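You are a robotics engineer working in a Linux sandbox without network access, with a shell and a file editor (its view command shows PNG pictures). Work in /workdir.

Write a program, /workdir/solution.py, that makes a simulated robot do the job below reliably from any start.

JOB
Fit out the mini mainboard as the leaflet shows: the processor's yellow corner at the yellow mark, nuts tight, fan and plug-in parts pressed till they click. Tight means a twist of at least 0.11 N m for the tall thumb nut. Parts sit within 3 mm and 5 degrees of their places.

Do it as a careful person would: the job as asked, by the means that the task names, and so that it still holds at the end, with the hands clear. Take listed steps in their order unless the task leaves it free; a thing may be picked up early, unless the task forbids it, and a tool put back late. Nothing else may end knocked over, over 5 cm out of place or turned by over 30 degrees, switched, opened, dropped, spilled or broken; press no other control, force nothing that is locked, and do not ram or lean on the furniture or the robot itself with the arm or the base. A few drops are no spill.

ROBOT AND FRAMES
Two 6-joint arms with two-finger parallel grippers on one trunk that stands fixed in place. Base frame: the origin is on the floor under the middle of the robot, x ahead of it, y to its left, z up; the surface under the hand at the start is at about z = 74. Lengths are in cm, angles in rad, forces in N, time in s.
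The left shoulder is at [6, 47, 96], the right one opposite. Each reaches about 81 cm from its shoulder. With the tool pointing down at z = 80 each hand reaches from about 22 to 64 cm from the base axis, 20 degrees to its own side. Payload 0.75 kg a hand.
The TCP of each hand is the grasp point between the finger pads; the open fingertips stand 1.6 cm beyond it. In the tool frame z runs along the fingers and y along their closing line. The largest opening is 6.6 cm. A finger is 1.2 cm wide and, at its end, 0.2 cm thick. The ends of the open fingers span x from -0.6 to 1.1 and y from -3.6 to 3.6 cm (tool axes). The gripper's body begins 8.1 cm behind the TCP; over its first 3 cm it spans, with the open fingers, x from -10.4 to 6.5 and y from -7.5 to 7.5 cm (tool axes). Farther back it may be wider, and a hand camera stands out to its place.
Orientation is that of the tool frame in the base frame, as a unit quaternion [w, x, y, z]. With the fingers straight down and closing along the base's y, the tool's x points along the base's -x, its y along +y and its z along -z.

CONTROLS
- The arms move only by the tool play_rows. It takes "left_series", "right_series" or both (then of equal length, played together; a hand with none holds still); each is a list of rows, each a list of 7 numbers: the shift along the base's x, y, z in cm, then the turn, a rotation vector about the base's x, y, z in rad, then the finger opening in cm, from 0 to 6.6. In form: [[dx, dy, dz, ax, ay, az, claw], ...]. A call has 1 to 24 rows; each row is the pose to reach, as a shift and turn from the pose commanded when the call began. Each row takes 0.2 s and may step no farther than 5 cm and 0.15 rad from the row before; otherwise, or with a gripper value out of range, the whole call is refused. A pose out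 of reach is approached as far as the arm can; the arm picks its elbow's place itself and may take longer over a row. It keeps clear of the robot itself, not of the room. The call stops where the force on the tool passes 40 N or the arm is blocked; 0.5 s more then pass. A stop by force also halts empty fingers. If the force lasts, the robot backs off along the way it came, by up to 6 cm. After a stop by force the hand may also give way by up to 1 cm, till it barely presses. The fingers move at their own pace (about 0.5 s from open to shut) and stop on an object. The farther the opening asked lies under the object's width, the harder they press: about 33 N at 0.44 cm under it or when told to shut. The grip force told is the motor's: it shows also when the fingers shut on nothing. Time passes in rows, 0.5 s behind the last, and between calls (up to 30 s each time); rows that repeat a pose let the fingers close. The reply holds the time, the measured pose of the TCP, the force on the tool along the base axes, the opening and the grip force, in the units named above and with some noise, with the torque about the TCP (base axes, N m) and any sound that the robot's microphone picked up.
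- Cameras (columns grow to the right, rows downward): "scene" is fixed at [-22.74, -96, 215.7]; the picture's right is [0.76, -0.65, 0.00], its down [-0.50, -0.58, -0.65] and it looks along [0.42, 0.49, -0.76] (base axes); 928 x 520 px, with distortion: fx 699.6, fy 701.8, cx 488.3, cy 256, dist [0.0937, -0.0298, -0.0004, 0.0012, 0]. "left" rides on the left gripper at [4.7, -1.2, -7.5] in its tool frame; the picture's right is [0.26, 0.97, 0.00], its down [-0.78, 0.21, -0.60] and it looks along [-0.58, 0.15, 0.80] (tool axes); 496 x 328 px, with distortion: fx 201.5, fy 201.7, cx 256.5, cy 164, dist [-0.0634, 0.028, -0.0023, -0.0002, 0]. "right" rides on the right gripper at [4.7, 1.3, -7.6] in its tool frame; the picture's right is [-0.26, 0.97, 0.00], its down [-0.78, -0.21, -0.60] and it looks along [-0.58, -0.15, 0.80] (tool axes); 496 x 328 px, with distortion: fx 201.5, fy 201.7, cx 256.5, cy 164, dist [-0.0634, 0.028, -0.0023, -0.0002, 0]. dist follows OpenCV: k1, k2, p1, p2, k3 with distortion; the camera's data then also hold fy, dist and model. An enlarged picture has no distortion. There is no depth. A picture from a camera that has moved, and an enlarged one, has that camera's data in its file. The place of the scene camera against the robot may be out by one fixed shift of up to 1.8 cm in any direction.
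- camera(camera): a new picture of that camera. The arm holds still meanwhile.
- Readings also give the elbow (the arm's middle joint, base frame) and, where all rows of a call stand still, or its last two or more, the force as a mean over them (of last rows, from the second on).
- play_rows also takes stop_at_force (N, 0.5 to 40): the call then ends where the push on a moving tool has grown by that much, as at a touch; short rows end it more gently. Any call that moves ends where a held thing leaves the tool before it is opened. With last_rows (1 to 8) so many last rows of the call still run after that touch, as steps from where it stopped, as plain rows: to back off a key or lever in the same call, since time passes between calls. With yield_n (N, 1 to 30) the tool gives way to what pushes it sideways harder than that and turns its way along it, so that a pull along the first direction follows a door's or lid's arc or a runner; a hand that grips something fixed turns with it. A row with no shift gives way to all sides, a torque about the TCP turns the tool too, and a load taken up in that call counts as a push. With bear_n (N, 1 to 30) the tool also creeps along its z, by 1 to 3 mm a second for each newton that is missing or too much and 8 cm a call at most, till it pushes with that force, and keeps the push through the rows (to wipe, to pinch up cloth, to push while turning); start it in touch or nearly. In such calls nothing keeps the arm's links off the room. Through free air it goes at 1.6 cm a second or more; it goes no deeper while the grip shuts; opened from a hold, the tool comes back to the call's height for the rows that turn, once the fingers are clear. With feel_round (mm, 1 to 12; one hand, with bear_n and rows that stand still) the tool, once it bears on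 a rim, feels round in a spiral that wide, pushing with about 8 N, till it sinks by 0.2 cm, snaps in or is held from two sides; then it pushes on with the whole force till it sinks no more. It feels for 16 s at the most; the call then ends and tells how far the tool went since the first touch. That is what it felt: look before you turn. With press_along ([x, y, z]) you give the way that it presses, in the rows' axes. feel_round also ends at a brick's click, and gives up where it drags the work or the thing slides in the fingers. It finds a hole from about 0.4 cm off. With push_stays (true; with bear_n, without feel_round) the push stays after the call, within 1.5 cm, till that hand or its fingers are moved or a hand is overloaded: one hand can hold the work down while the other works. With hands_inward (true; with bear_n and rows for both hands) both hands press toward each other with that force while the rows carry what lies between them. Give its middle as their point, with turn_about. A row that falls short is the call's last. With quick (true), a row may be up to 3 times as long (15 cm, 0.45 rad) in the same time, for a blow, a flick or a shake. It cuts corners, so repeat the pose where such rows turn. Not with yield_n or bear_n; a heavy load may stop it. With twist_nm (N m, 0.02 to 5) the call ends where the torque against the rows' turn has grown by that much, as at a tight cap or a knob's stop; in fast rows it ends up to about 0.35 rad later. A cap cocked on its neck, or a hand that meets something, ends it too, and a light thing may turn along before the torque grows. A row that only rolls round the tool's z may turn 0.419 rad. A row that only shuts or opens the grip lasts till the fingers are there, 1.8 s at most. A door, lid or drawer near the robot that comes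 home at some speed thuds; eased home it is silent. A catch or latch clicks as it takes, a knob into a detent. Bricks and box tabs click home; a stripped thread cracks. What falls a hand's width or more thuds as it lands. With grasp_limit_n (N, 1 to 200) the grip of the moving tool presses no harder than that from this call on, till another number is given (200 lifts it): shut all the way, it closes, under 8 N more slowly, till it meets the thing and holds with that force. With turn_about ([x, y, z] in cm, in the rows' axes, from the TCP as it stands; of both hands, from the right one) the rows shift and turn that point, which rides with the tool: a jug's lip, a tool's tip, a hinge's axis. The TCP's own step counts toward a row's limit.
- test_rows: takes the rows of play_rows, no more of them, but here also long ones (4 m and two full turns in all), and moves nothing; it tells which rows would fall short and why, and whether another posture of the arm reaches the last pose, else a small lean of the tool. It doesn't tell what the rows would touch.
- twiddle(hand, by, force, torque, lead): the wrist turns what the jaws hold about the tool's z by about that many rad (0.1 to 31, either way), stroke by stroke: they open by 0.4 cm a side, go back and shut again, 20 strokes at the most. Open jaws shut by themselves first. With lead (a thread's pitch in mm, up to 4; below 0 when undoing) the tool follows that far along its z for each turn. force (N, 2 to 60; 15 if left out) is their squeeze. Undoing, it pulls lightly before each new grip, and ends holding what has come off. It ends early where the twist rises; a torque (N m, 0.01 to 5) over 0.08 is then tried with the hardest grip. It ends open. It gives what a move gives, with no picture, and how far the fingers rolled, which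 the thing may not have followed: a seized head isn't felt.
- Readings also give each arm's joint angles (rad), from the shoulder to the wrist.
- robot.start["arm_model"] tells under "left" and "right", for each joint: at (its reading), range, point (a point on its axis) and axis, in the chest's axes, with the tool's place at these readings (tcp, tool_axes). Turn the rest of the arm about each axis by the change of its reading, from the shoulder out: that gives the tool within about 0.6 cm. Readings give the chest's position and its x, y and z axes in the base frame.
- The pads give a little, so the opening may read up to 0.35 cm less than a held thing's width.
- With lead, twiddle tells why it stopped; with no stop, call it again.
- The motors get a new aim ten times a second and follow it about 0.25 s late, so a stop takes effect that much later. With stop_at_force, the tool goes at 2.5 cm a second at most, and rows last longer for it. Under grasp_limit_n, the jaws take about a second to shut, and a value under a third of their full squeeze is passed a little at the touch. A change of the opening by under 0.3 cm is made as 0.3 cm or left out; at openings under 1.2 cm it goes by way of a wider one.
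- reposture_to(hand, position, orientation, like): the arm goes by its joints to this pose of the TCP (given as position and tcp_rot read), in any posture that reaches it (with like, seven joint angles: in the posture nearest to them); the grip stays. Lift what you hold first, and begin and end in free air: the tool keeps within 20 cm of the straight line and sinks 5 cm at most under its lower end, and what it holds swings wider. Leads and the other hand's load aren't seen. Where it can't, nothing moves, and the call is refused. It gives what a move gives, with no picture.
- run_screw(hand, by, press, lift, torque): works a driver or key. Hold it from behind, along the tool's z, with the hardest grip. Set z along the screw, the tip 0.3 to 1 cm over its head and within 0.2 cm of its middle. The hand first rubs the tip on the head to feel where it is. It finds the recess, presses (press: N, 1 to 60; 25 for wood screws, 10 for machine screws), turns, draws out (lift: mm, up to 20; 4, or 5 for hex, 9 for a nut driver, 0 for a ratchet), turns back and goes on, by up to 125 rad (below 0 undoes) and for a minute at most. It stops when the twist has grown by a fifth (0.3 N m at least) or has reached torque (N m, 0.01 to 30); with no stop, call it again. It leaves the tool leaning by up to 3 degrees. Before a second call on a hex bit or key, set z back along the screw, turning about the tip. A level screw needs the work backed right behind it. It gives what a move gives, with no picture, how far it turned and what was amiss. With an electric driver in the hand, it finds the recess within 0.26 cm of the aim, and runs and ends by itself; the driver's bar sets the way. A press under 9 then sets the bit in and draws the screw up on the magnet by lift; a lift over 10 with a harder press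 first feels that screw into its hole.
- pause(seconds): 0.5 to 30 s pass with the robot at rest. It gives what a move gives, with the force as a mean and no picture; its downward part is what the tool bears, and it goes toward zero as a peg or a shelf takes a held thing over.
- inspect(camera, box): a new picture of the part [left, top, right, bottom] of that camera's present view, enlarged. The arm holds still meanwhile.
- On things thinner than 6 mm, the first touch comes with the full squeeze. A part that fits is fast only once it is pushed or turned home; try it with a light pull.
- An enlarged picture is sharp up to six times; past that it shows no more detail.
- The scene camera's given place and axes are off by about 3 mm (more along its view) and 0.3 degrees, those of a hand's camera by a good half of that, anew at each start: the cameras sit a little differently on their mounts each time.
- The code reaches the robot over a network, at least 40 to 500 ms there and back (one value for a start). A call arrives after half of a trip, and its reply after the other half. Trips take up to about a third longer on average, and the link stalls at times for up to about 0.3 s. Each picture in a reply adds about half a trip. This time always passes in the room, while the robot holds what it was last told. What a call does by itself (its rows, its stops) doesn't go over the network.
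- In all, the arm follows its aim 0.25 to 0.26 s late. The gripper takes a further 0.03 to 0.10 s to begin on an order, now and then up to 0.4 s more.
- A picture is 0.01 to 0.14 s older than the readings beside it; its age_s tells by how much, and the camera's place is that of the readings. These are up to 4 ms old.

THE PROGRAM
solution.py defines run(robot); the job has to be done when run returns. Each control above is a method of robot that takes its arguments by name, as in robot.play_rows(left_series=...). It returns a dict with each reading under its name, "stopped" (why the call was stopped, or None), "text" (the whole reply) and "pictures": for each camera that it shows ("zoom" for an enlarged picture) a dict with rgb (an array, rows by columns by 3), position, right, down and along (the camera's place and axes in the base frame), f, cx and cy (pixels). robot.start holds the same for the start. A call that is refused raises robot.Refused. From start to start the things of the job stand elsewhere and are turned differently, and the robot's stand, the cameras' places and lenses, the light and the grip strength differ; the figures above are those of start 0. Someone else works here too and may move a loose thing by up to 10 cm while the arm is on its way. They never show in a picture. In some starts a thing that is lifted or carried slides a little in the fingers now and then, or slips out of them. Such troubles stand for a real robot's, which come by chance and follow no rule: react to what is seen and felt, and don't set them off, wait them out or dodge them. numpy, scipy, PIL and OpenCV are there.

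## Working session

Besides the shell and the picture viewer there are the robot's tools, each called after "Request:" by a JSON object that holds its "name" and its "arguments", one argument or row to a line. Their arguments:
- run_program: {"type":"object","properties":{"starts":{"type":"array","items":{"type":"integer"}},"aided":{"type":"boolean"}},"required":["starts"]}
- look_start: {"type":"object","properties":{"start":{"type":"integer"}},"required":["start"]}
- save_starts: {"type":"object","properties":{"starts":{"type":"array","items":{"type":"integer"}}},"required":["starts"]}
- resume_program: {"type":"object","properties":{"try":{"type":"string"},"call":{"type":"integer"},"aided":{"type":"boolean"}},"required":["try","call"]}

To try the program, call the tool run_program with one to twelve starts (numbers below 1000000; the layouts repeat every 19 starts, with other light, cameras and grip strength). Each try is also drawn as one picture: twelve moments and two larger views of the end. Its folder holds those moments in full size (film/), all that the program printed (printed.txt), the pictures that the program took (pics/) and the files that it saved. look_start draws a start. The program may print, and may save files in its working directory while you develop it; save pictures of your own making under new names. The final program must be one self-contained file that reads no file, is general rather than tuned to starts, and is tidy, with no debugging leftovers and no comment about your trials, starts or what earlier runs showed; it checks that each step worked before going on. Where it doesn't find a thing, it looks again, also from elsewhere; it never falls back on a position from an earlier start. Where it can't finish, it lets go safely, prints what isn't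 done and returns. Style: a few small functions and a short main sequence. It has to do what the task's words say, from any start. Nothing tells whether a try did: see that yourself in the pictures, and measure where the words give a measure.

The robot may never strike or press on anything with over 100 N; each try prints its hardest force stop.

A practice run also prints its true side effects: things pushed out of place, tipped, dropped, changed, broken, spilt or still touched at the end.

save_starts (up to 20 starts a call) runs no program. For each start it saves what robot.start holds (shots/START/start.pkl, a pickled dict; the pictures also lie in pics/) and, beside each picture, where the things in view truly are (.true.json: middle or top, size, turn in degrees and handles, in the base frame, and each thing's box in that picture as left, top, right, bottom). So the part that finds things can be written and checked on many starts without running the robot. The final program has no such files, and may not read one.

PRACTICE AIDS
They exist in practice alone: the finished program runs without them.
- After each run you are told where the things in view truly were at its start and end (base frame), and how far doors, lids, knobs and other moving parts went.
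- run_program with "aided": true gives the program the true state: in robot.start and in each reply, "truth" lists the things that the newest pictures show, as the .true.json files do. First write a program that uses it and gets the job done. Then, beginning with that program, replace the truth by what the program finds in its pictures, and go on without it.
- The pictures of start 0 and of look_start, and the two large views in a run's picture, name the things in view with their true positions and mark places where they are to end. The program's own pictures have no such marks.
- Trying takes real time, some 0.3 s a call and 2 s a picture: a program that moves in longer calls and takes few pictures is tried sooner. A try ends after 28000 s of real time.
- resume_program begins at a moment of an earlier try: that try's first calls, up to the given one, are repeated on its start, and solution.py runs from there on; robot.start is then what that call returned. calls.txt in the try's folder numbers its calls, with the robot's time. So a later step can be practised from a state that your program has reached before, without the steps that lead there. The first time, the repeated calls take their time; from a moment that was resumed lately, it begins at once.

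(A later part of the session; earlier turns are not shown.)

```bash
cd /workdir; cat src/1_geometry.py src/2_vision.py src/3_shapes.py
```

```text
"""Fits out the mini mainboard: finds the parts with the hand cameras, seats them in the leaflet's order and checks each."""
from collections import namedtuple

import cv2
import numpy as np
from scipy.optimize import least_squares
from scipy.spatial import ConvexHull
from scipy.spatial.transform import Rotation

X, Y, Z = np.eye(3)
CHANCE = np.random.default_rng(0)


class Setback(Exception):
    """A step went wrong, and may be tried again after a new look."""


def unit(v):
    return v / (np.linalg.norm(v, axis=-1, keepdims=True) + 1e-12)


def pose(at=(0, 0, 0), turn=(0, 0, 0)):
    T = np.eye(4)
    T[:3, 3] = at
    T[:3, :3] = turn if np.ndim(turn) == 2 else Rotation.from_rotvec(turn).as_matrix()
    return T


def inv(T):
    return pose(-T[:3, 3] @ T[:3, :3], T[:3, :3].T)


def apply(T, points):
    return points @ T[:3, :3].T + T[:3, 3]


def offset(A, B):
    """Shift and turn that lead from pose A to pose B, in A's axes."""
    D = inv(A) @ B
    return np.r_[D[:3, 3], Rotation.from_matrix(D[:3, :3]).as_rotvec()]


def nudged(T, d):
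    return T @ pose(d[:3], d[3:6])


def shifted(T, by):
    return pose(by) @ T


def angle(A, B):
    """The angle between orientations, one or many."""
    return np.arccos(np.clip(((A[..., :3, :3] * B[..., :3, :3]).sum((-1, -2)) - 1) / 2, -1, 1))


def levelled(T, height):
    return pose([*T[:2, 3], height], Z * np.arctan2(T[1, 0], T[0, 0]))


def spin(axis, by):
    K, by = np.cross(np.eye(3), axis), np.asarray(by)[..., None, None]
    return np.eye(3) + np.sin(by) * K + (1 - np.cos(by)) * (K @ K)


def turns(count, fold=1):
    return np.array([pose(turn=Z * 2 * np.pi / fold * k / count) for k in range(count)])


def spread_about(T, pivot, shift, turn):
    """The doubt about pose T, if it may be shifted along and turned about the axes of `pivot`."""
    A = inv(T) @ pivot
    R = A[:3, :3]
    return np.block([[R * shift, np.cross(A[:3, 3], R.T).T * turn], [R * 0, R * turn]])


def corners(solids, T=np.eye(4)):
    return apply(T, np.vstack([solid.corners for solid in solids]))


def middle(solids, T=np.eye(4)):
    points = corners(solids)
    return apply(T, (points.min(0) + points.max(0)) / 2)


def cloud(solids, grow=0.):
    """Points all through the box that holds a thing."""
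    points = corners(solids)
    return grid(*np.linspace(points.min(0) - grow, points.max(0) + grow, 7).T).reshape(-1, 3)


def around(point, reach):
    return point + reach * np.array([X, Y, -X, -Y])


def grid(*axes):
    return np.stack(np.meshgrid(*axes, indexing='ij'), -1)


class Solid:
    """A convex body. Its colour is relative to the bench; None marks one that only hides things."""

    def __init__(self, corners, colour=None, sides=None):
        self.corners = np.array(corners, float)
        self.colour, self.sides = colour, sides
        hull = ConvexHull(self.corners)
        self.planes = np.unique(hull.equations.round(6), axis=0)
        edges = [(*np.delete(tri, k), i, j) for i, tri in enumerate(hull.simplices)
                 for k, j in enumerate(hull.neighbors[i])
                 if j > i and hull.equations[i, :3] @ hull.equations[j, :3] < 0.9999]
        a, b, i, j = np.array(edges).T
        self.ends = np.sort([a, b], axis=0).T
        self.faces = np.stack([hull.equations[i, :3], hull.equations[j, :3]], 1)
        self.middle = self.corners.mean(0)
        self.radius = np.linalg.norm(self.corners - self.middle, axis=1).max()


def prism(outline, z0, z1, *colours):
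    return Solid([(x, y, z) for z in (z0, z1) for x, y in outline], *colours)


def box(x, y, half_x, half_y, z0, z1, *colours, cut=0):
    corner = [(half_x, half_y - cut), (half_x - cut, half_y)][:2 if cut else 1]
    return prism([(x + i * a, y + j * b) for a, b in corner for i in (-1, 1) for j in (-1, 1)], z0, z1, *colours)


def drum(x, y, radius, z0, z1, *colours, n=20):
    a = np.arange(n) * 2 * np.pi / n
    r = radius * 2 / (1 + np.cos(np.pi / n))
    return prism(np.c_[x + r * np.cos(a), y + r * np.sin(a)], z0, z1, *colours)


def rim(x, y, half_x, half_y, wall, z0, z1, *colours):
    return [box(x + s * (half_x + wall / 2), y, wall / 2, half_y + wall, z0, z1, *colours) for s in (-1, 1)] + \
           [box(x, y + s * (half_y + wall / 2), half_x + wall, wall / 2, z0, z1, *colours) for s in (-1, 1)]


class View:
    """An undistorted picture with the pose of its camera."""

    def __init__(self, picture, T, white=(150, 150, 150)):
        self.rgb = picture['rgb'].astype(np.float32) / np.float32(white)
        self.glare = picture['rgb'].min(2) > 238
        self.f, self.centre = picture['f'], np.array([picture['cx'], picture['cy']]) - 0.5
        self.size = np.array(self.rgb.shape[1::-1])
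        self.T, self.place, self.covers = T, tuple(np.rint(T[:3, 3])), []

    def project(self, points):
        p = apply(inv(self.T), points)
        return p[..., :2] / np.maximum(p[..., 2:], 0.01) * self.f + self.centre

    def rays(self, pixels):
        return unit(np.c_[(pixels - self.centre) / self.f, np.ones(len(pixels))]) @ self.T[:3, :3].T

    def inside(self, pixels, margin=0):
        return ((pixels >= margin) & (pixels <= self.size - 1 - margin)).all(-1)

    def shows(self, points):
        return self.inside(self.project(points), 2)

    def sharpness(self, points):
        """Pixels per cm at each point, and none where it is out of view or behind a finger."""
        pixels, distance = self.project(points), np.linalg.norm(points - self.T[:3, 3], axis=1)
        shown = self.inside(pixels, 8)
        return self.f / distance * (shown & (trace(self, pixels, self.covers)[0] > distance) if shown.any() else shown)

    def colours(self, pixels):
        return cv2.remap(self.rgb, pixels.astype(np.float32), None, cv2.INTER_LINEAR, borderMode=cv2.BORDER_REPLICATE)


def trace(view, pixels, scene):
    """Distance, expected colour (nan if unknown) and surface normal along the pixels' rays."""
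    rays = view.rays(pixels)
    far = np.full(len(rays), np.inf)
    colour, normal = np.full((len(rays), 3), np.nan), np.zeros((len(rays), 3))
    for solids, T in scene:
        eye, ways = apply(inv(T), view.T[:3, 3]), rays @ T[:3, :3]
        for solid in solids:
            to = solid.middle - eye
            near = np.flatnonzero((ways @ to) ** 2 > to @ to - solid.radius ** 2)
            if not len(near):
                continue
            slope = ways[near] @ solid.planes[:, :3].T
            t = -(solid.planes[:, :3] @ eye + solid.planes[:, 3]) / (slope + 1e-12)
            entry = np.where(slope < 0, t, -np.inf)
            face, first = entry.argmax(1), entry.max(1)
            hit = (first > 0) & (first < np.where(slope < 0, np.inf, t).min(1)) & (first < far[near])
            near, faces = near[hit], solid.planes[face[hit], :3] @ T[:3, :3].T
            far[near], normal[near] = first[hit], faces
            colour[near] = shade(solid, faces)
    return far, colour, normal


def shade(solid, normals):
    if solid.colour is None:
        return np.nan
    top = np.clip(normals[:, 2:], 0, 1)
    side = 0.7 * np.array(solid.colour) if solid.sides is None else np.array(solid.sides)
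    return np.where(top > 0.95, solid.colour, top * solid.colour + (1 - top) * side)


def outline(view, solids, T, scene):
    """Points on the visible edges of a thing, their normals in the picture and the colours on both sides."""
    eye = apply(inv(T), view.T[:3, 3])
    rows = []
    for k, solid in enumerate(solids):
        a, b = solid.corners[solid.ends.T]
        facing = np.einsum('eij,ej->ei', solid.faces, eye - a) > 0
        sharp = (solid.faces[:, 0] * solid.faces[:, 1]).sum(1) < 0.6
        shown = np.flatnonzero((facing[:, 0] != facing[:, 1]) | facing.all(1) & sharp)
        step = 4 * np.linalg.norm(eye - solid.middle) / view.f
        count = np.ceil(np.linalg.norm(b - a, axis=1)[shown] / step).astype(int)
        edge = np.repeat(shown, count)
        part = np.concatenate([(np.arange(n) + 0.5) / n for n in count] + [[]])[:, None]
        rows.append(np.c_[a[edge] + part * (b - a)[edge], unit(b - a)[edge], edge * 0 + k, solid.ends[edge], part])
    rows = np.vstack(rows)
    rows = rows[view.inside(view.project(apply(T, rows[:, :3])), 4)]
    points = apply(T, rows[:, :3])
    pixels = view.project(points)
    along = unit(view.project(apply(T, rows[:, :3] + 0.01 * rows[:, 3:6])) - pixels)
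    across = along[:, ::-1] * (1, -1)
    probes = pixels + np.array([-0.1, 0.1, -1.5, 1.5])[:, None, None] * across
    far, colour, normal = trace(view, probes.reshape(-1, 2), [(solids, T), *scene, *view.covers])
    far, colour, normal = far.reshape(4, -1), colour.reshape(4, -1, 3), normal.reshape(4, -1, 3)
    depth = np.linalg.norm(points - view.T[:3, 3], axis=1)
    seen = np.abs(far[:2] - depth).min(0) < 0.03
    seen &= far[:2].min(0) > depth - 0.03
    clean = (np.abs(colour[:2] - colour[2:]).max((0, 2)) < 0.08)
    keep = seen & clean & (np.linalg.norm(colour[3] - colour[2], axis=1) > 0.1)
    return rows[keep], pixels[keep], across[keep], colour[2][keep], colour[3][keep]


def edge_scores(view, pixels, across, before, after, reach):
    """How well the picture matches each expected colour step, at shifts of -reach..reach pixels."""
    shifts = np.arange(-reach - 3, reach + 3.1, 0.5)
    lines = pixels[:, None] + shifts[:, None] * across[:, None]
    aside = across[:, None, ::-1] * (1, -1)
    line = sum(view.colours(lines + s * aside) for s in (-1.2, 0, 1.2)) / 3
    step = (after - before)[:, None]
    size = np.linalg.norm(step, axis=2)
    slope = ((line[:, 8:-4] - line[:, 4:-8]) * step).sum(2) / size
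    miss = mismatch(line[:, 1:-11], before[:, None], .9) + mismatch(line[:, 11:-1], after[:, None], .9)
    strength = np.maximum(slope, 0) / (0.3 * size + 0.05)
    return strength / (1 + strength) * 2 / (1 + miss) * view.inside(lines[:, 6:-6], 2), slope


def mismatch(seen, expected, shadow=.55):
    """Squared colour distance that forgives brightness more than hue, and darkness as far as `shadow` says."""
    d = np.log((seen + 0.15) / (expected + 0.15))
    light = d.mean(-1)
    return (light / np.where(light < 0, shadow, .55)) ** 2 + (((d - light[..., None]) / 0.35) ** 2).sum(-1)


def motion(view, T, points, across):
    """Pixels across each edge per unit of the thing's own shift and turn."""
    here = view.project(apply(T, points))
    return np.stack([((view.project(apply(nudged(T, d), points)) - here) * across).sum(1)
                     for d in np.eye(6) * 1e-4], 1) * 1e4


def peaks(score, slope, reach):
    """Sub-pixel places of the edges along each line, with their scores."""
    left, mid, right = slope[:, :-2], slope[:, 1:-1], slope[:, 2:]
    top = (mid > left) & (mid >= right)
    place = np.arange(-reach + 0.5, reach, 0.5) + 0.25 * (right - left) / np.where(top, 2 * mid - left - right, 1)
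    return np.where(top, place, 0), np.where(top, score[:, 1:-1], 0)


def scale(view, T, rows):
    """Pixels per cm at the edge points."""
    return view.f / np.linalg.norm(apply(T, rows[:, :3]) - view.T[:3, 3], axis=1)


def reliance(view, T, rows, across):
    """Weights of edge points. Those on one side of one solid share their error, so they share one vote."""
    group = rows[:, 6].astype(int) * 4 + np.rint(np.arctan2(*across.T) * 4 / np.pi).astype(int) % 4
    return 2 / (np.bincount(group)[group] + 12) / (.4 ** 2 + (.012 * scale(view, T, rows)) ** 2)


def fit(solids, start, spread, views, scene=(), rounds=4):
    """Fits a thing's pose to its edges. `spread` (6 x n) spans the doubt about `start`, in its own axes.

    Gives the pose and the share of its edges that were found."""
    spread = np.diag(spread) if np.ndim(spread) == 1 else spread
    n = spread.shape[1]
    state, share = np.zeros(n), 0
    for turn in range(rounds):
        T = nudged(start, spread @ state)
        edges = [(view, *outline(view, solids or view.shape, T, scene)) for view in views]
        edges = [e for e in edges if len(e[1])]
        if sum(len(e[1]) for e in edges) < 12:
            return T, 0
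        J = np.vstack([motion(view, T, rows[:, :3], across) for view, rows, _, across, *_ in edges]) @ spread
        trust = np.concatenate([reliance(view, T, rows, across) for view, rows, _, across, *_ in edges])
        slack = np.concatenate([np.maximum(.02 * scale(view, T, rows), 1) for view, rows, *_ in edges])[:, None]
        width = 0.35 ** turn
        reach = int(np.clip(3 * width * np.percentile(np.linalg.norm(J, axis=1), 80), 2 + 2 * slack.max(), 60))
        score, slope = map(np.vstack, zip(*[edge_scores(e[0], *e[2:], reach) for e in edges]))
        move = search(score, J, trust, state, width, reach) if turn < rounds - 1 else np.zeros(n)
        place, worth = peaks(score, slope, reach)
        for tolerance in (3, 2, 1.5, 1.5, 1.2, 1.2):
            miss = place - (J @ move)[:, None]
            weight = worth / (1 + (miss / tolerance / slack) ** 2) ** 2
            chosen = np.arange(len(J)), weight.argmax(1)
            weight, miss = weight[chosen] * trust, miss[chosen]
            move += np.linalg.solve(J.T @ (J * weight[:, None]) + np.eye(n), J.T @ (weight * miss) - state - move)
        state = state + move
        share = np.average((np.abs(miss) < 1.5 * slack[:, 0]) & (worth[chosen] > 0.25), weights=trust)
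    return nudged(start, spread @ state), share


def best(tries):
    return max(tries, key=lambda attempt: attempt[1])


def fit_about(solids, start, spread, views, scene, shifts):
    """Fits a thing from where it is thought to be and, if that finds too few of its edges, from shifted places too."""
    first = fit(solids, start, spread, views, scene, 5)
    others = [fit(solids, shifted(start, by), spread, views, scene, 5) for by in shifts if first[1] < .7]
    return best([first, *(other for other in others if other[1] > first[1] + .05)])


def search(score, J, trust, state, width, reach):
    """The move that lays most edge points on matching steps, by ever narrower random sampling."""
    chance = np.random.default_rng(0)
    some = chance.choice(len(J), 300, p=trust / trust.sum())
    score, J = score[some], J[some]
    score = cv2.dilate(score.astype(np.float32), np.ones((1, 3)))
    moves = chance.normal(size=(1500, len(state))) * width
    moves[0] = 0
    for blur in (reach / 6, reach / 12, reach / 24, 0.3):
        soft = cv2.GaussianBlur(score, (0, 1), 2 * max(blur, 0.3), borderType=cv2.BORDER_CONSTANT)
        columns = np.clip(np.rint((moves @ J.T + reach) * 2).astype(int), 0, score.shape[1] - 1)
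        worth = soft[np.arange(len(J)), columns].mean(1)
        worth *= 1 - 0.008 * ((state + moves) ** 2).sum(1)
        elite = moves[np.argsort(-worth)[:30]]
        sharpness = J.T @ J / len(J) / max(blur, 0.5) ** 2 + np.eye(len(state)) * 4 / width ** 2
        jumps = chance.normal(size=(900, len(state))) @ np.linalg.cholesky(np.linalg.inv(sharpness)).T
        moves = np.vstack([elite, np.repeat(elite, 30, 0) + jumps])
    return elite[0]
TABLE = 74.0
GREEN, WHITE, DARK, BLACK = (.41, .6, .47), (1.42, 1.39, 1.37), (.44, .45, .46), (.2, .2, .2)
YELLOW, METAL, DULL = (1.5, 1.35, .6), (1.15, 1.13, 1.1), (.62, .62, .62)
WOOD, DARK_WOOD = ((1.2, .93, .63), (.62, .47, .33)), ((.92, .72, .5), (.6, .43, .27))
PURPLE = (.66, .5, .9), (.38, .29, .52)
CORNERS = [(-1, -1), (-1, 1), (1, 1), (1, -1)]
SOCKET = np.array([-2.2, 1.2])
STUDS = [SOCKET + 3.75 * np.array(corner) for corner in CORNERS]
SLOTS, PEGS = (5., 7.3), (-7.2, -2.4, 2.4, 7.2)


def mark(x, y, leg, z):
    return prism([(x, y), (x + leg, y), (x, y + leg)], z, z + .005, YELLOW)


def board_shape():
    z, mirror, plastic = 1.36, (.22, .37, .29), (.33, .33, .34)
    shape = [box(0, 0, 9.29, 9.29, 0, .57, DARK, (.28, .28, .28), cut=.3), box(0, 0, 8.48, 8.48, 1.15, z, GREEN, cut=.1),
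             mark(-5.3, -1.15, .92, z), box(5.9, -7.75, 1.5, .45, z, 2.43, WHITE, DULL),
             box(*SOCKET, 1.92, 1.92, z, 1.5, WHITE), box(*SOCKET, 1.745, 1.745, z, 1.505, (1.05, .88, .42)),
             *rim(*SOCKET, 1.92, 1.92, .2, z, 1.69, WHITE, (.75, .75, .75)),
             box(2.6, -6.2, 1.54, 1.54, z, 1.745, WHITE, DULL), box(-7.2, 1.2, 1.04, 1.64, z, 1.85, plastic, BLACK),
             box(-3.6, -6.2, 4.23, 1.33, z, 1.75, plastic, BLACK)]
    for x in SLOTS:
        shape += [box(x, .8, .34, 6.7, z, 2.01, (.3, .3, .3), (.13, .13, .13))]
        shape += [box(x, .8 + end, .335, .245, z, 2.24, WHITE, DULL) for end in (-6.945, 6.945)]
    for x, half, top in (-6.6, .79, 2.72), (-4.5, .74, 2.82), (-2.4, .79, 2.02), (-.21, .73, 2.82), (1.99, .58, 2.32):
        shape += [box(x, 7.65, half, .84, z, top, METAL, mirror)]
    shape += [drum(-4.39 + .8 * k, 5.79, .27, z, 2.16, METAL, mirror, n=10) for k in range(6)]
    shape += [drum(8 * i, 8 * j, .24, z, 1.54, METAL, n=10) for i, j in CORNERS]
    return shape + [drum(*stud, .2, z, 3.88, METAL, DULL, n=10) for stud in STUDS]


def cooler_shape():
    shape = [box(0, 0, 2.7, 2.58, .46, .8, DULL, DULL), box(0, 0, 1.5, 1.5, 0, .46)]
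    shape += [box(x, 0, .07, 2.58, .8, 2.79, METAL, (.55, .55, .55)) for x in np.linspace(-2.63, 2.63, 14)]
    for i, j in CORNERS:
        x, y = (i + j) / 2, (i - j) / 2
        shape += [box(2.65 * x, 2.65 * y, .09 + 1.3 * abs(y), .09 + 1.3 * abs(x), 2.4, 3.02, METAL, DULL),
                  drum(3.75 * i, 3.75 * j, .69, .46, .62, METAL, DULL),
                  drum(3.75 * i, 3.75 * j, .25, .62, .625, (.4, .4, .4), n=12),
                  prism([(i * (a + s), j * (a - s)) for a in (2, 3.45) for s in (-.34, .34)], .46, .619, METAL, DULL)]
    return shape


def finger_shape(width, grow=0, colour=(.18, .18, .18)):
    """Both fingers in the tool frame; `grow` thickens them."""
    rings = [[(i * (half + grow), y + width / 2, z + grow) for i in (-1, 1) for y in (inner - grow, outer + grow)]
             for z, half, inner, outer in FINGER_LEVELS]
    return [Solid(apply(FINGERS, np.vstack(part) * (1, side, 1)), shade, shade)
            for part, shade in ((rings[:2], colour), (rings[1:], None)) for side in (-1, 1)]


def hidden(solids, grow):
    """The same solids, a little larger, to stand for a thing whose pose isn't sure."""
    return [Solid(s.corners + grow * np.sign(s.corners - s.middle)) for s in solids]


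FINGERS, TIP = pose((.27, 0, .2), Y * .063), 1.44
FINGER_LEVELS = np.array([(TIP, .5, 0, .18), (-3.7, 1.9, .48, 2.45), (-4.5, 2.7, .72, 2.64), (-5.25, 2.75, .72, 2.64),
                          (-7.4, 1.8, .95, 2.6)])  # height, half width, inner face, outer face
GRIPPER = [box(5.25, 0, 1.3, 3, -9.2, -6.8), box(0, 0, 2.6, 7.5, -10.5, -8.1), box(-4, 0, 6.5, 5, -14, -10.5),
           box(0, 0, 3.5, 4, -24, -10.5)]
PLATFORM_EDGE, PLATFORM_TOP = 19.5, 84.5  # of the robot's own body, with the distance that the arms keep from it
BENCH = ([box(0, 0, 300, 300, -2, -.5, (1, 1, 1))], pose(Z * TABLE))
TABLE_DEPTH, TABLE_HALF = 49.2, 49.2
BOARD = board_shape()
SHAPES = {
    'processor': [box(0, 0, 1.88, 1.88, 0, .135, (.38, .63, .46)),
                  box(0, 0, 1.58, 1.58, .135, .58, (1.3, 1.28, 1.25), (.45, .6, .5), cut=.11), mark(-1.425, -1.425, 1.275, .58)],
    'heat sink': [box(0, 0, 1.3, 1.3, 0, .5, (.7, .5, .15), (.5, .38, .14))]
    + [box(x, 0, .06, 1.3, .5, 1.69, (1.15, .9, .33), (.5, .35, .1)) for x in np.linspace(-1.24, 1.24, 9)],
    'drive': [box(0, 0, 3.99, 1.09, 0, .35, (.18, .28, .23)), box(0, 0, 3.76, 1.1, .35, .7, (.1, .2, .48), (.2, .3, .55))]
    + [box(0, y, 3.76, .06, .7, 1.2, (.38, .55, .96), (.15, .27, .55)) for y in np.linspace(-1.04, 1.04, 7)],
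    'radio': [box(0, 0, .8, 1.4, 0, .62, *PURPLE), box(0, 0, .67, 1.085, .62, 1.21, *PURPLE),
              box(0, 0, .495, .795, 1.25, 1.255, (1.28,) * 3)],
    'spacer': [drum(0, 0, .615, 0, 1.2, (1.42, .87, .48), (.8, .45, .25)),
               drum(0, 0, .24, -.005, 1.205, (.48, .2, .08), (.48, .2, .08), n=12)],
    'cooler': cooler_shape(),
    'nut': [drum(0, 0, .54, 0, 2.1, (.27, .27, .29), BLACK), drum(0, 0, .985, 2.1, 3.3, (.33, .34, .38), BLACK)],
    'fan': [box(0, 0, 2.5, 2.5, 0, 1.2, (.38, .38, .39), (.25, .25, .26), cut=.25), drum(0, 0, 2.3, 1.2, 1.205),
            drum(0, 0, .85, 1.2, 1.21, (1.25, 1.25, 1.25))]
    + [drum(2.065 * i, 2.065 * j, .155, 1.2, 1.205, (.09, .09, .09), n=10) for i, j in CORNERS],
    'memory': [Solid([(i * x, j * y, z) for x, y, z in ((.34, 6.35, .68), (.34, 6.35, 3.1), (.2, 6.15, 3.3)) for i, j in CORNERS],
                     (1., .3, .35), (.52, .14, .15)), box(0, 0, .07, 6.65, 0, .68, (1., .8, .4), (.4, .34, .12))],
    'board': BOARD,
    'leaflet': [Solid([(x, y, z) for y in (-20.9, 20.9) for x, z in ((0, 0), (15.2, 26.4), (18.6, 0))], WHITE, WHITE)],
    'memory rack': [box(0, 0, 3.24, 5.7, 0, .55, *DARK_WOOD)]
    + [box(2.1 * i, 4.45 * j, .6, .9, .55, 1.2, *DARK_WOOD) for i, j in CORNERS],
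    'peg rack': [box(0, 0, 1.42, 8.83, 0, .74, *WOOD)] + [drum(0, y, .18, .74, 1.85, *WOOD, n=8) for y in PEGS],
    'stand': [box(0, 0, 2.5, 2.5, 0, .5, *WOOD), box(0, 0, 1.6, 1.6, .5, 1.39)],
}
```

```bash
cd /workdir; cat src/4_hand.py src/7_world.py src/8_plan.py
```

```text
SHOULDERS = {'left': np.array([6, 47, 96.]), 'right': np.array([6, -47, 96.])}
UPPER_ARM, FOREARM, WRIST = np.array([5.955, 0, 30]), 30, 19.98
STIFFNESS = np.array([200, 200, 235, 45, 105, 25])  # N m / rad
OPEN, FULL_SQUEEZE = 6.6, 200


def forward(side, q):
    """Tool poses for one or many sets of six joint angles."""
    R = spin(Z, q[..., 0]) @ spin(Y, q[..., 1])
    elbow = SHOULDERS[side] + R @ UPPER_ARM
    R = R @ spin(Y, q[..., 2] - np.pi / 2)
    T = np.zeros(q.shape[:-1] + (4, 4)) + np.eye(4)
    T[..., :3, :3] = R @ spin(X, q[..., 3]) @ spin(Y, q[..., 4]) @ spin(X, q[..., 5]) @ spin(Y, np.pi / 2)
    T[..., :3, 3] = elbow + FOREARM * R[..., 0] + WRIST * T[..., :3, 2]
    return T


def inverse(side, T):
    """Joint angles for one or many tool poses."""
    x, y, z = (T[..., :3, 3] - WRIST * T[..., :3, 2] - SHOULDERS[side]).T
    out, upper, crook = np.hypot(x, y), np.linalg.norm(UPPER_ARM), np.arctan2(UPPER_ARM[0], UPPER_ARM[2])
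    bend = np.arccos(np.clip((out ** 2 + z ** 2 - upper ** 2 - FOREARM ** 2) / (2 * upper * FOREARM), -1, 1))
    swing = np.arctan2(y, x)
    lift = np.arctan2(out, z) - np.arctan2(FOREARM * np.sin(bend), upper + FOREARM * np.cos(bend)) - crook
    M = spin(Y, np.pi / 2 - lift - bend - crook) @ spin(Z, -swing) @ T[..., :3, :3] @ spin(Y, -np.pi / 2)
    return np.stack([swing, lift, bend + crook, np.arctan2(M[..., 1, 0], -M[..., 2, 0]),
                     np.arccos(np.clip(M[..., 0, 0], -1, 1)), np.arctan2(M[..., 0, 1], M[..., 0, 2])], -1)


def lag(q, way):
    """How far the soft joints rest behind their command, after moving in the given directions."""
    load, lean = np.sin(q[1] + .196), np.cos(q[1] + q[2] + q[4] - np.pi / 2)
    return (way * np.array([5, 6.3 + 10.4 * load, 8, 3, 1.7, 5]) - (0, 7.1 + 19.6 * load, 10, 0, 6 * lean, 0)) / 1000


def upright(at, yaw=0., lean=0.):
    """A tool pose that points down and leans towards the direction `yaw`."""
    return pose(at, spin(Z, yaw) @ spin(Y, np.pi - lean))


def camera_pose(picture):
    axes = np.array([picture['right'], picture['down'], picture['along']]).T
    return pose(picture['position'], Rotation.from_matrix(axes).as_matrix())


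class Hand:
    """One arm with its gripper and camera. Poses are true ones; `offsets` leads from the motors' readings to them."""

    def __init__(self, robot, side):
        self.robot, self.side, self.sign = robot, side, np.sign(SHOULDERS[side][1])
        self.offsets, self.trim, self.white = np.zeros(6), np.zeros(6), np.full(3, 150.)
        self.opening, self.held, self.heard = OPEN, None, False
        self.note(robot.start)
        self.lens = robot.start['pictures'][side]
        self.given_mount = self.mount = inv(self.read) @ camera_pose(self.lens)
        self.aim, self.wanted = self.read, self.q
        self.home = upright([27, 38 * self.sign, 102], 0, .2)

    def note(self, reply):
        w, x, y, z = reply[self.side + '_tcp_rot']
        self.read = pose(reply[self.side + '_position'], Rotation.from_quat([x, y, z, w]).as_matrix())
        self.q, self.width, self.reply = inverse(self.side, self.read), reply[self.side + '_width'], reply
        self.heard |= any('heard' in line and ('snap' in line or 'click' in line) for line in reply['text'].split('\n'))

    def true(self, q):
        return forward(self.side, q + self.offsets)

    def joints(self, T):
        return inverse(self.side, T) - self.offsets

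    def bearing(self, point):
        return np.arctan2(*(point - SHOULDERS[self.side])[1::-1])

    @property
    def pose(self):
        return self.true(self.q)

    def send(self, aims, quick=False, **options):
        """Commands the poses one after the other, with rows between them where they lie too far apart."""
        steps = []
        for old, new in zip([self.aim, *aims], aims):
            d = offset(old, new)
            n = int(max(np.linalg.norm(d[:3]) / 4.7, np.linalg.norm(d[3:]) / (.4 if quick else .145))) + 1
            steps += [nudged(old, d * k / n) for k in range(1, n + 1)]
        for first in range(0, len(steps), 24):
            rows = [[*(T[:3, 3] - self.aim[:3, 3]), *Rotation.from_matrix(T[:3, :3] @ self.aim[:3, :3].T).as_rotvec(),
                     self.opening] for T in steps[first:first + 24]]
            self.note(self.robot.play_rows(**{self.side + '_series': np.round(rows, 5).tolist()}, quick=quick, **options))
            self.aim = steps[first:first + 24][-1]
            if self.reply['stopped']:
                self.aim, self.wanted = self.read, self.q
                raise Setback(f"the {self.side} arm was stopped: {self.reply['stopped']}")

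    def play(self, path, quick=False):
        """Follows joint angles, one set a row, and makes up for the joints' lag."""
        behind, self.wanted = [self.q, self.q, *path], path[-1]
        self.send([forward(self.side, q + self.trim + lag(q, np.clip((q - old) / .003, -1, 1)))
                   for q, old in zip(path, behind)], quick)

    def go(self, T, step=2.):
        """Moves the tool along a straight line."""
        start = self.true(self.wanted)
        d = offset(start, T)
        n = int(max(np.linalg.norm(d[:3]) / step, np.linalg.norm(d[3:]) / .09)) + 1
        self.play([self.joints(nudged(start, d * k / n)) for k in range(1, n + 1)])

    def settle(self, T, tolerance):
        """Comes down on a pose, again if need be, till the sticking joints rest there. Gives the remaining miss."""
        for again in range(5):
            if again:
                self.trim = np.clip(self.trim + .5 * (self.wanted - self.q), -.025, .025)
                self.go(shifted(T, .8 * Z))
            self.go(T, .5)
            miss = self.pose[:3, 3] - T[:3, 3]
            if np.abs(miss).max() < tolerance:
                break
        return miss

    def push(self, force, T=None):
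        """Commands the joints just so far past their rest, or past a pose near by, that the tool presses with this force."""
        q = self.q if T is None else self.joints(T)
        levers = (self.true(self.q + np.eye(6) * 1e-5) - self.pose)[:, :3, 3] * 1e3
        aim = forward(self.side, q + lag(q, np.clip((q - self.q) / .01, -1, 1)) + levers @ force / STIFFNESS)
        self.send([nudged(self.aim, offset(self.aim, aim) / 2), aim, aim])
        self.wanted = self.q

    def swing(self, T):
        """Lets the robot move the arm by its joints; afterwards the commanded pose is known exactly."""
        q = self.joints(T)
        aim = forward(self.side, q + lag(q, np.sign(q - self.q)))
        x, y, z, w = Rotation.from_matrix(aim[:3, :3]).as_quat()
        like = np.insert(q * ((-1, 1, 1, -1, 1, -1) if self.side == 'left' else 1), 2, 0)
        self.note(self.robot.reposture_to(hand=self.side, position=aim[:3, 3].tolist(), orientation=[w, x, y, z],
                                          like=like.tolist()))
        self.aim, self.wanted = aim, q

    def grip(self, opening, squeeze=FULL_SQUEEZE):
        if min(opening, OPEN) != self.opening:
            self.opening = float(min(opening, OPEN))
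            self.send([self.aim] * 3, grasp_limit_n=squeeze)

    def look(self, points):
        """A view from the hand's camera, enlarged to frame the given points."""
        size = np.array(self.lens['rgb'].shape[1::-1])
        p = apply(inv(self.pose @ self.mount), points)
        p = np.clip(p[:, :2] / np.maximum(p[:, 2:], .1), -1.3, 1.3)
        square = (p ** 2).sum(1, keepdims=True)
        p = p * (1 + self.lens['dist'][0] * square + self.lens['dist'][1] * square ** 2)
        p = p * self.lens['f'] + (self.lens['cx'], self.lens['cy'])
        span = np.clip((np.ptp(p, axis=0) / size).max() * 1.1, 1 / 6, 1)
        return self.snap(np.clip((p.min(0) + p.max(0)) / 2 / size - span / 2, 0, 1 - span), span)

    def snap(self, corner=(0, 0), span=1.):
        """A view of a part of the camera's field, given in fractions of it."""
        size = np.array(self.lens['rgb'].shape[1::-1])
        frame = [int(v) for v in (*size * corner, *size * np.add(corner, span))]
        picture = self.robot.inspect(camera=self.side, box=frame)['pictures']['zoom']
        self.q = inverse(self.side, camera_pose(picture) @ inv(self.given_mount))
        view = View(picture, self.pose @ self.mount, self.white)
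        view.covers = [(finger_shape(self.width, .08, None), self.pose)]
        return view
TILES = [((0, 0), 1), ((0, 0), .4), ((.3, 0), .4), ((.6, 0), .4)]


class Thing:
    """A part or a rack. `T` is its pose on the bench, or in the tool while it is held, or on the board once it is there."""

    def __init__(self, kind, T):
        self.kind, self.solids, self.T = kind, SHAPES[kind], T
        self.width, self.hold, self.origin, self.fast, self.toe = 0, None, None, False, np.zeros(3)


class World:
    """What is known about the bench."""

    def __init__(self, robot):
        self.hands = [Hand(robot, side) for side in SHOULDERS]
        self.board = self.watched = self.table = pose()  # `watched` is the board as the idle hand sees it
        self.fixed, self.loose, self.mounted, self.due = [], [], [], []
        self.board_lost, self.thing_lost, self.setbacks = False, True, 0

    def other(self, hand):
        return self.hands[hand is self.hands[0]]

    def parts(self, board, but=None):
        return [(thing.solids, board @ thing.T) for thing in self.mounted if thing is not but]

    def scene(self, but=None):
        return [*self.fixed, (BOARD, self.board), *self.parts(self.board, but),
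                *((thing.solids, thing.T) for thing in self.loose if thing is not but)]


def register(world, seer, views, board, shift=0., slide=0.):
    """The board's pose as views from one place show it, if the camera may be off by `shift` and the board by `slide`."""
    doubt = np.hstack([spread_about(board, seer.pose, shift, shift / 25), slide * np.diag([1, 1, 0, 0, 0, .08])[:, [0, 1, 5]]])
    return fit(BOARD, board, doubt[:, doubt.any(0)], views, [(BENCH[0], board), *world.parts(board)], 4 + (shift > .3))


def overlook(world, hand, aside):
    """Views of one hand's half of the bench. Those that show the board are set right by it."""
    views = []
    hand.grip(1.2)
    for number in range(len(OUTLOOKS)):
        travel(world, hand, outlook(hand, number, aside))
        new = [hand.snap(*tile) for tile in TILES]
        board, share = register(world, hand, new, levelled(world.board, TABLE), .4, .2)
        for view in new if share > .6 else ():
            right = levelled(world.board, TABLE) @ inv(board)
            view.T, view.covers = right @ view.T, [(solids, right @ T) for solids, T in view.covers]
        views += new
    travel(world, hand, hand.home)
    return views


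def furnish(world, views):
    """Finds the bench's edges and the leaflet on its stand."""
    world.table = find_table(views[::len(TILES)])
    leaflet = world.table @ pose(X * 30.2)
    for doubt, some in (((1.5, 2.5, 0, 0, 0, .03), views[::len(TILES)]), ((.5, .5, 0, 0, 0, .01), views)):
        leaflet, _ = fit(SHAPES['leaflet'], leaflet, np.array(doubt), some, [BENCH], 5)
    world.fixed = [([box(TABLE_DEPTH / 2, 0, TABLE_DEPTH / 2 - 1.2, TABLE_HALF - 1.2, -2, -.3, (1, 1, 1))], world.table),
                   ([box(TABLE_DEPTH + 3, 0, 3, 90, 0, 80)], world.table), (hidden(SHAPES['leaflet'], .4), leaflet)]


def take_stock(world, views):
    """Finds the racks and all parts that aren't on the board yet."""
    before, world.loose = world.loose, []
    backdrops = [Backdrop(view, world.scene()) for view in views]
    area = apply(world.table, grid(np.arange(0, TABLE_DEPTH, CELL), np.arange(-TABLE_HALF, TABLE_HALF, CELL), [0])[:, :, 0])
    kinds = [step.kind for step in world.due if step not in world.mounted] + ['memory rack', 'peg rack', 'stand']
    for kind in sorted(kinds, key=list(LIES).index):
        hints = [thing.T for thing in before if thing.kind == kind]
        hints += [thing.T @ hint for thing in world.loose for hint in HINTS.get((thing.kind, kind), ())]
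        T, share = find(backdrops, kind, area, world.scene(), hints)
        if share > .38 and (share > .6 or np.abs(apply(inv(world.board), T[:3, 3])[:2]).max() > 9):
            world.loose.append(Thing(kind, T))
            for backdrop in backdrops:
                backdrop.add([(SHAPES[kind], T)])


def survey(world):
    aside = CHANCE.uniform(-2, 2, 3) * bool(world.fixed)
    views = [view for hand in world.hands for view in overlook(world, hand, aside)]
    if not world.fixed:
        furnish(world, views)
    take_stock(world, views)
    world.thing_lost = False
Hold = namedtuple('Hold', 'frame width half_across half_high leans cost rough', defaults=(0, False))
Part = namedtuple('Part', 'fold holds rim inside free rest clicks')
LEANS, ALL_ROUND = np.linspace(-.96, .96, 13), np.linspace(-np.pi, np.pi, 40, endpoint=False)


def hold(yaw, width, low, high, half_across=9., leans=LEANS, along=0):
    """A band on two opposite faces of a part within which the fingertips may lie."""
    frame = pose(turn=Z * yaw) @ pose((along, 0, (low + high) / 2))
    return Hold(frame, width, half_across, (high - low) / 2, leans, .15 * abs(along))


def square_holds(width, low, high):
    return [hold(0, width, low, high), hold(np.pi / 2, width, low, high)]


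SKEW_HOLDS = [Hold(pose((along, 0, .8), X * .26), 2.38, 9, .3, LEANS, 1, True) for along in (-2, 0, 2)]  # for more reach
PARTS = {  # heights over the seat: a miss lands at `rim`, a hit gets below `inside`, is let go at `free` and stays below `rest`
    'processor': Part(1, square_holds(3.16, .28, .58), .19, .1, 0, .04, False),
    'heat sink': Part(2, square_holds(2.6, .55, 1.69), .25, .19, 0, .17, True),
    'drive': Part(2, [hold(0, 2.2, .55, 1.2, along=along) for along in (0, 2)] + SKEW_HOLDS, .25, .19, 0, .17, True),
    'radio': Part(2, [hold(0, 2.8, .35, .6), hold(np.pi / 2, 1.6, .35, .6)], .25, .19, 0, .17, True),
    'spacer': Part(24, [hold(0, 1.23, .3, 1.2, .55, ALL_ROUND)], 2.6, 2.3, 1.5, .1, False),
    'cooler': Part(2, square_holds(5.48, 1.7, 2.79), 1.4, 1.1, .2, .1, False),
    'nut': Part(24, [hold(0, 1.97, 1.95, 3.45, .7, ALL_ROUND), Hold(pose(Z * 1.65, X * np.pi / 2), 3.3, .55, .5, [0])],
                1.24, 1.05, .65, .8, False),
    'fan': Part(4, [hold(0, 5, .45, 1.2)], .23, .18, 0, .17, True),
    'memory': Part(2, [hold(np.pi / 2, .68, 1.9, 3.2, along=along) for along in (0, 2, 4)], .51, .27, 0, .95, True)}
PLAY = .9  # how much wider than a part the fingers open
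NUT_OPENING, PITCH = 3.1, .07


def grasp(hold, lean, flip=0):
    """The tool's pose in a part's frame, with the fingertips as deep in the hold as they may go."""
    c, s = abs(np.cos(lean)) + 1e-9, abs(np.sin(lean)) + 1e-9
    depth = min((hold.half_across - c / 2) / s, (hold.half_high - s / 2) / c)
    return hold.frame @ upright((0, 0, 0), 0, lean) @ pose(Z * (depth - TIP), Z * flip) @ inv(FINGERS)


def gripper_points(opening):
    """Points on the gripper in the tool frame, each with the number of the margin that it should keep."""
    depths = TIP - np.array([0, .4, .9, 1.5, 2.2, 3, 4, 5.1, 6, 6.8])
    half, inner, outer = (np.interp(-depths, -FINGER_LEVELS[:, 0], FINGER_LEVELS[:, k]) for k in (1, 2, 3))
    fingers = [np.c_[u * half, side * (y + opening / 2), depths]
               for u in np.linspace(-1, 1, 5) for y in (inner, outer) for side in (-1, 1)]
    body = [grid(*(np.linspace(a, b, int((b - a) / 2.6) + 2) for a, b in zip(*solid.corners[[0, -1]]))).reshape(-1, 3)
            for solid in GRIPPER]
    points = np.vstack([apply(FINGERS, np.vstack(fingers)), *body])
    return points, 1 + (points[:, 2] < -1) + (points[:, 2] < -5.5)


def strain(hand, poses):
    """How awkward each tool pose is for the arm; infinite where it is out of reach."""
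    q = np.array([hand.joints(shifted(poses, Z * up)) for up in (0, 5)])
    within = ((q > (-2.5, -1.5, .35, -2.4, .25, -2.9)) & (q < (2.5, 1.19, 2.9, 2.4, 2.05, 2.9))).all((0, 2))
    stretch = np.interp(q[0, :, 1] + max(hand.offsets[1], 0), (.8, 1.05, 1.25), (0, .12, 1))
    stretch += np.interp(q[..., 2].min(0), (.35, .6, .85), (1, .15, 0))
    cost = np.where(within, stretch + .05 * q[0, :, 3] ** 2 + .01 * q[0, :, 5] ** 2, np.inf)
    near, outer = within & (poses[:, 0, 3] < 42), corners([*GRIPPER, *finger_shape(3)[2:]])
    for T in poses[near], forward(hand.side, q[0, near]):
        points = outer @ T[:, :3, :3].transpose(0, 2, 1) + T[:, None, :3, 3]
        cost[near] += np.maximum(np.minimum(PLATFORM_EDGE - points[..., 0], PLATFORM_TOP - points[..., 2]).max(1) + .5, 0)
    return cost


def crowding(relief, poses, opening):
    """How near the gripper comes to things in each tool pose; infinite where it would be well within them."""
    points, margins = gripper_points(opening)
    within, near = relief.depth(poses, points, 0), relief.depth(poses, points, margins)
    return np.where(within < 1, np.clip(near, 0, 1) + 8 * np.maximum(within, 0), np.inf)


def tilt(poses):
    return np.arccos(np.clip(-poses[..., 2, 2], -1, 1))


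def costs(hands, relief, poses, opening, care):
    """The cost of each tool pose for each hand. `care` weighs a leaning tool."""
    total = np.full((len(hands), len(poses)), np.inf)
    some = np.flatnonzero((tilt(poses) < 1) & (np.abs(poses[:, 2, 1]) < .4))
    total[:, some] = [strain(hand, poses[some]) for hand in hands]
    some = np.flatnonzero(np.isfinite(total).any(0))
    total[:, some] += care[some] * tilt(poses[some]) ** 2 + 4 * poses[some, 2, 1] ** 2 + crowding(relief, poses[some], opening)
    return total


def free_places(world, relief, step):
    """Poses on clear spots of the bench in which a part can be put down to be taken anew. Memory would fall over."""
    solids, fold = step.solids, PARTS[step.kind].fold
    rests = np.array([*turns(24 // fold, fold) @ resting(solids), *turns(12)[:12 * (fold > 4)] @ resting(solids, SIDE)])
    radius = np.linalg.norm(corners(solids, rests[-1])[:, :2], axis=1).max()
    spots = apply(world.table, grid(np.arange(radius + 2, 32, 1.5), np.arange(-42, 42, 1.5), [0]).reshape(-1, 3))
    places = np.array([shifted(rests, spot) for spot in spots])
    clear = relief.depth(places.reshape(-1, 4, 4), cloud(solids, .4), 3).reshape(len(spots), -1) < 1.45
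    remoteness = np.linalg.norm((spots - [33, 0, TABLE]) * (1.5, 1, 0), axis=1) - 12 * clear.mean(1) + 999 * ~clear.any(1)
    chosen = []
    for _ in range(10 * (step.kind != 'memory')):
        nearest = remoteness.argmin()
        chosen += list(places[nearest, clear[nearest]])
        remoteness[np.linalg.norm(spots - spots[nearest], axis=1) < 6] = np.inf
    return chosen


class Route:
    """The cheapest way to bring a part to its seat: by one grasp, or by several with stops on the bench between them."""
    STOP = .7

    def __init__(self, world, step):
        self.world, part = world, PARTS[step.kind]
        self.relief, self.twins = Relief(world.scene()), turns(part.fold)
        self.grasps = [(np.array([grasp(hold, lean, flip) for lean in hold.leans for flip in (0, np.pi)]), hold)
                       for hold in part.holds]
        seat = shifted(levelled(world.board, TABLE) @ step.T, Z * part.free)
        self.places = np.array([seat, *free_places(world, self.relief, step)])
        self.is_seat = np.arange(len(self.places)) == 0
        cost = self.rate(self.relief, self.places, self.grasps, self.is_seat).min(2)
        self.after_place = np.where(self.is_seat, 0, np.inf)
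        for _ in range(4):
            self.after_grasp = (cost + self.after_place[:, None]).min(1)
            self.after_place[1:] = (cost + self.after_grasp[:, None]).min((0, 2))[1:] + self.STOP

    def rate(self, relief, places, grasps, is_seat):
        """Costs by hand, place, twin of the part's pose there, and grasp."""
        rated = []
        for poses, hold in grasps:
            tools = places[:, None, None] @ self.twins[:, None] @ poses
            seated = np.repeat(is_seat, tools[0].size // 16)
            cost = costs(self.world.hands, relief, tools.reshape(-1, 4, 4), hold.width + PLAY, 1 + seated) + hold.cost
            cost[:, seated & hold.rough] = np.inf
            rated.append(cost.reshape(-1, *tools.shape[:3]))
        return np.concatenate(rated, -1)

    def whim(self, shape):
        """Extra costs that make the choice a different one after each setback."""
        return np.random.default_rng(self.world.setbacks).uniform(0, .15 * self.world.setbacks, shape)

    def take(self, thing):
        """The cost, the hand, the tool's pose in the part's frame and the hold of the best grasp on a loose part."""
        relief = Relief(self.world.scene(thing), min(TABLE, corners(thing.solids, thing.T)[:, 2].min()))
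        tools = self.twins[:, None] @ np.concatenate([poses for poses, _ in self.grasps])
        cost = self.rate(relief, thing.T[None], self.grasps, [False])[:, 0] + self.after_grasp[:, None]
        cost += [.1 * np.minimum(angle(hand.pose, thing.T @ tools) * 8, 2) for hand in self.world.hands]
        cost += self.whim(cost.shape[::2])[:, None]
        hand, twin, number = np.unravel_index(cost.argmin(), cost.shape)
        holds = [hold for poses, hold in self.grasps for _ in poses]
        return cost.min(), self.world.hands[hand], tools[twin, number], holds[number]

    def put(self, hand, anew):
        """Whether the held part is to go to its seat now, and the pose in which it is best let go."""
        cost = self.rate(self.relief, self.places, [(inv(hand.held.T)[None], hand.held.hold)], self.is_seat)
        cost = cost[self.world.hands.index(hand), ..., 0] + self.after_place[:, None]
        cost[1:] += self.whim((len(cost) - 1, 1)) - 9 * anew
        if np.isinf(cost.min()):
            return False, hand.held.origin
        place, twin = np.unravel_index(cost.argmin(), cost.shape)
        return place == 0, self.places[place] @ self.twins[twin]


def best_press(world, step):
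    """The hand and the tool's pose, in the part's frame, with which the shut fingers press on the middle of its top."""
    tools, top = [], corners(step.solids)[:, 2].max()
    for yaw in np.arange(8) * np.pi / 4 if step.kind != 'memory' else (-np.pi / 2, np.pi / 2):
        for lean in LEANS[1:-1]:
            T = upright((0, 0, 0), yaw, lean)
            tools.append(shifted(T, Z * top - apply(T, np.array([.5 * np.sign(round(lean, 2)), 0, TIP]))) @ inv(FINGERS))
    poses = world.board @ step.T @ np.array(tools)
    cost = costs(world.hands, Relief(world.scene(step)), poses, 0, np.full(len(poses), 2))
    cost += [.1 * angle(hand.pose, poses) for hand in world.hands]
    hand, number = np.unravel_index(cost.argmin(), cost.shape)
    if np.isinf(cost.min()):
        raise Setback(f"the {step.kind} can't be pressed")
    return world.hands[hand], tools[number]


def best_stroke(world, step):
    """The hand and the row of tool poses, in the nut's frame, that turn it farthest with the least lean."""
    relief, tries = Relief(world.scene(step)), []
    for lean in np.linspace(-.8, .8, 17):
        tools = turns(48)[::-1] @ grasp(hold(0, 0, 2.45, 3.3), lean)
        poses = world.board @ step.T @ tools
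        for hand, cost in zip(world.hands, costs(world.hands, relief, poses, NUT_OPENING, np.zeros(len(poses)))):
            q = hand.joints(poses)
            smooth = (cost < .9) & (np.roll(cost, -1) < .9) & (np.abs(np.roll(q, -1, 0) - q).max(1) < .35)
            lengths = [np.argmin([*np.roll(smooth, -first), False]) for first in range(len(poses))]
            worth = min(max(lengths), 22) / 22 - abs(lean) - .05 * (lean < 0) - .3 * cost[np.argmax(lengths)]
            if max(lengths) > 3:
                tries.append(((hand, np.roll(tools, -np.argmax(lengths), 0)[:max(lengths) + 1]), worth))
    if not tries:
        raise Setback("the nut can't be turned")
    return best(tries)[0]
```

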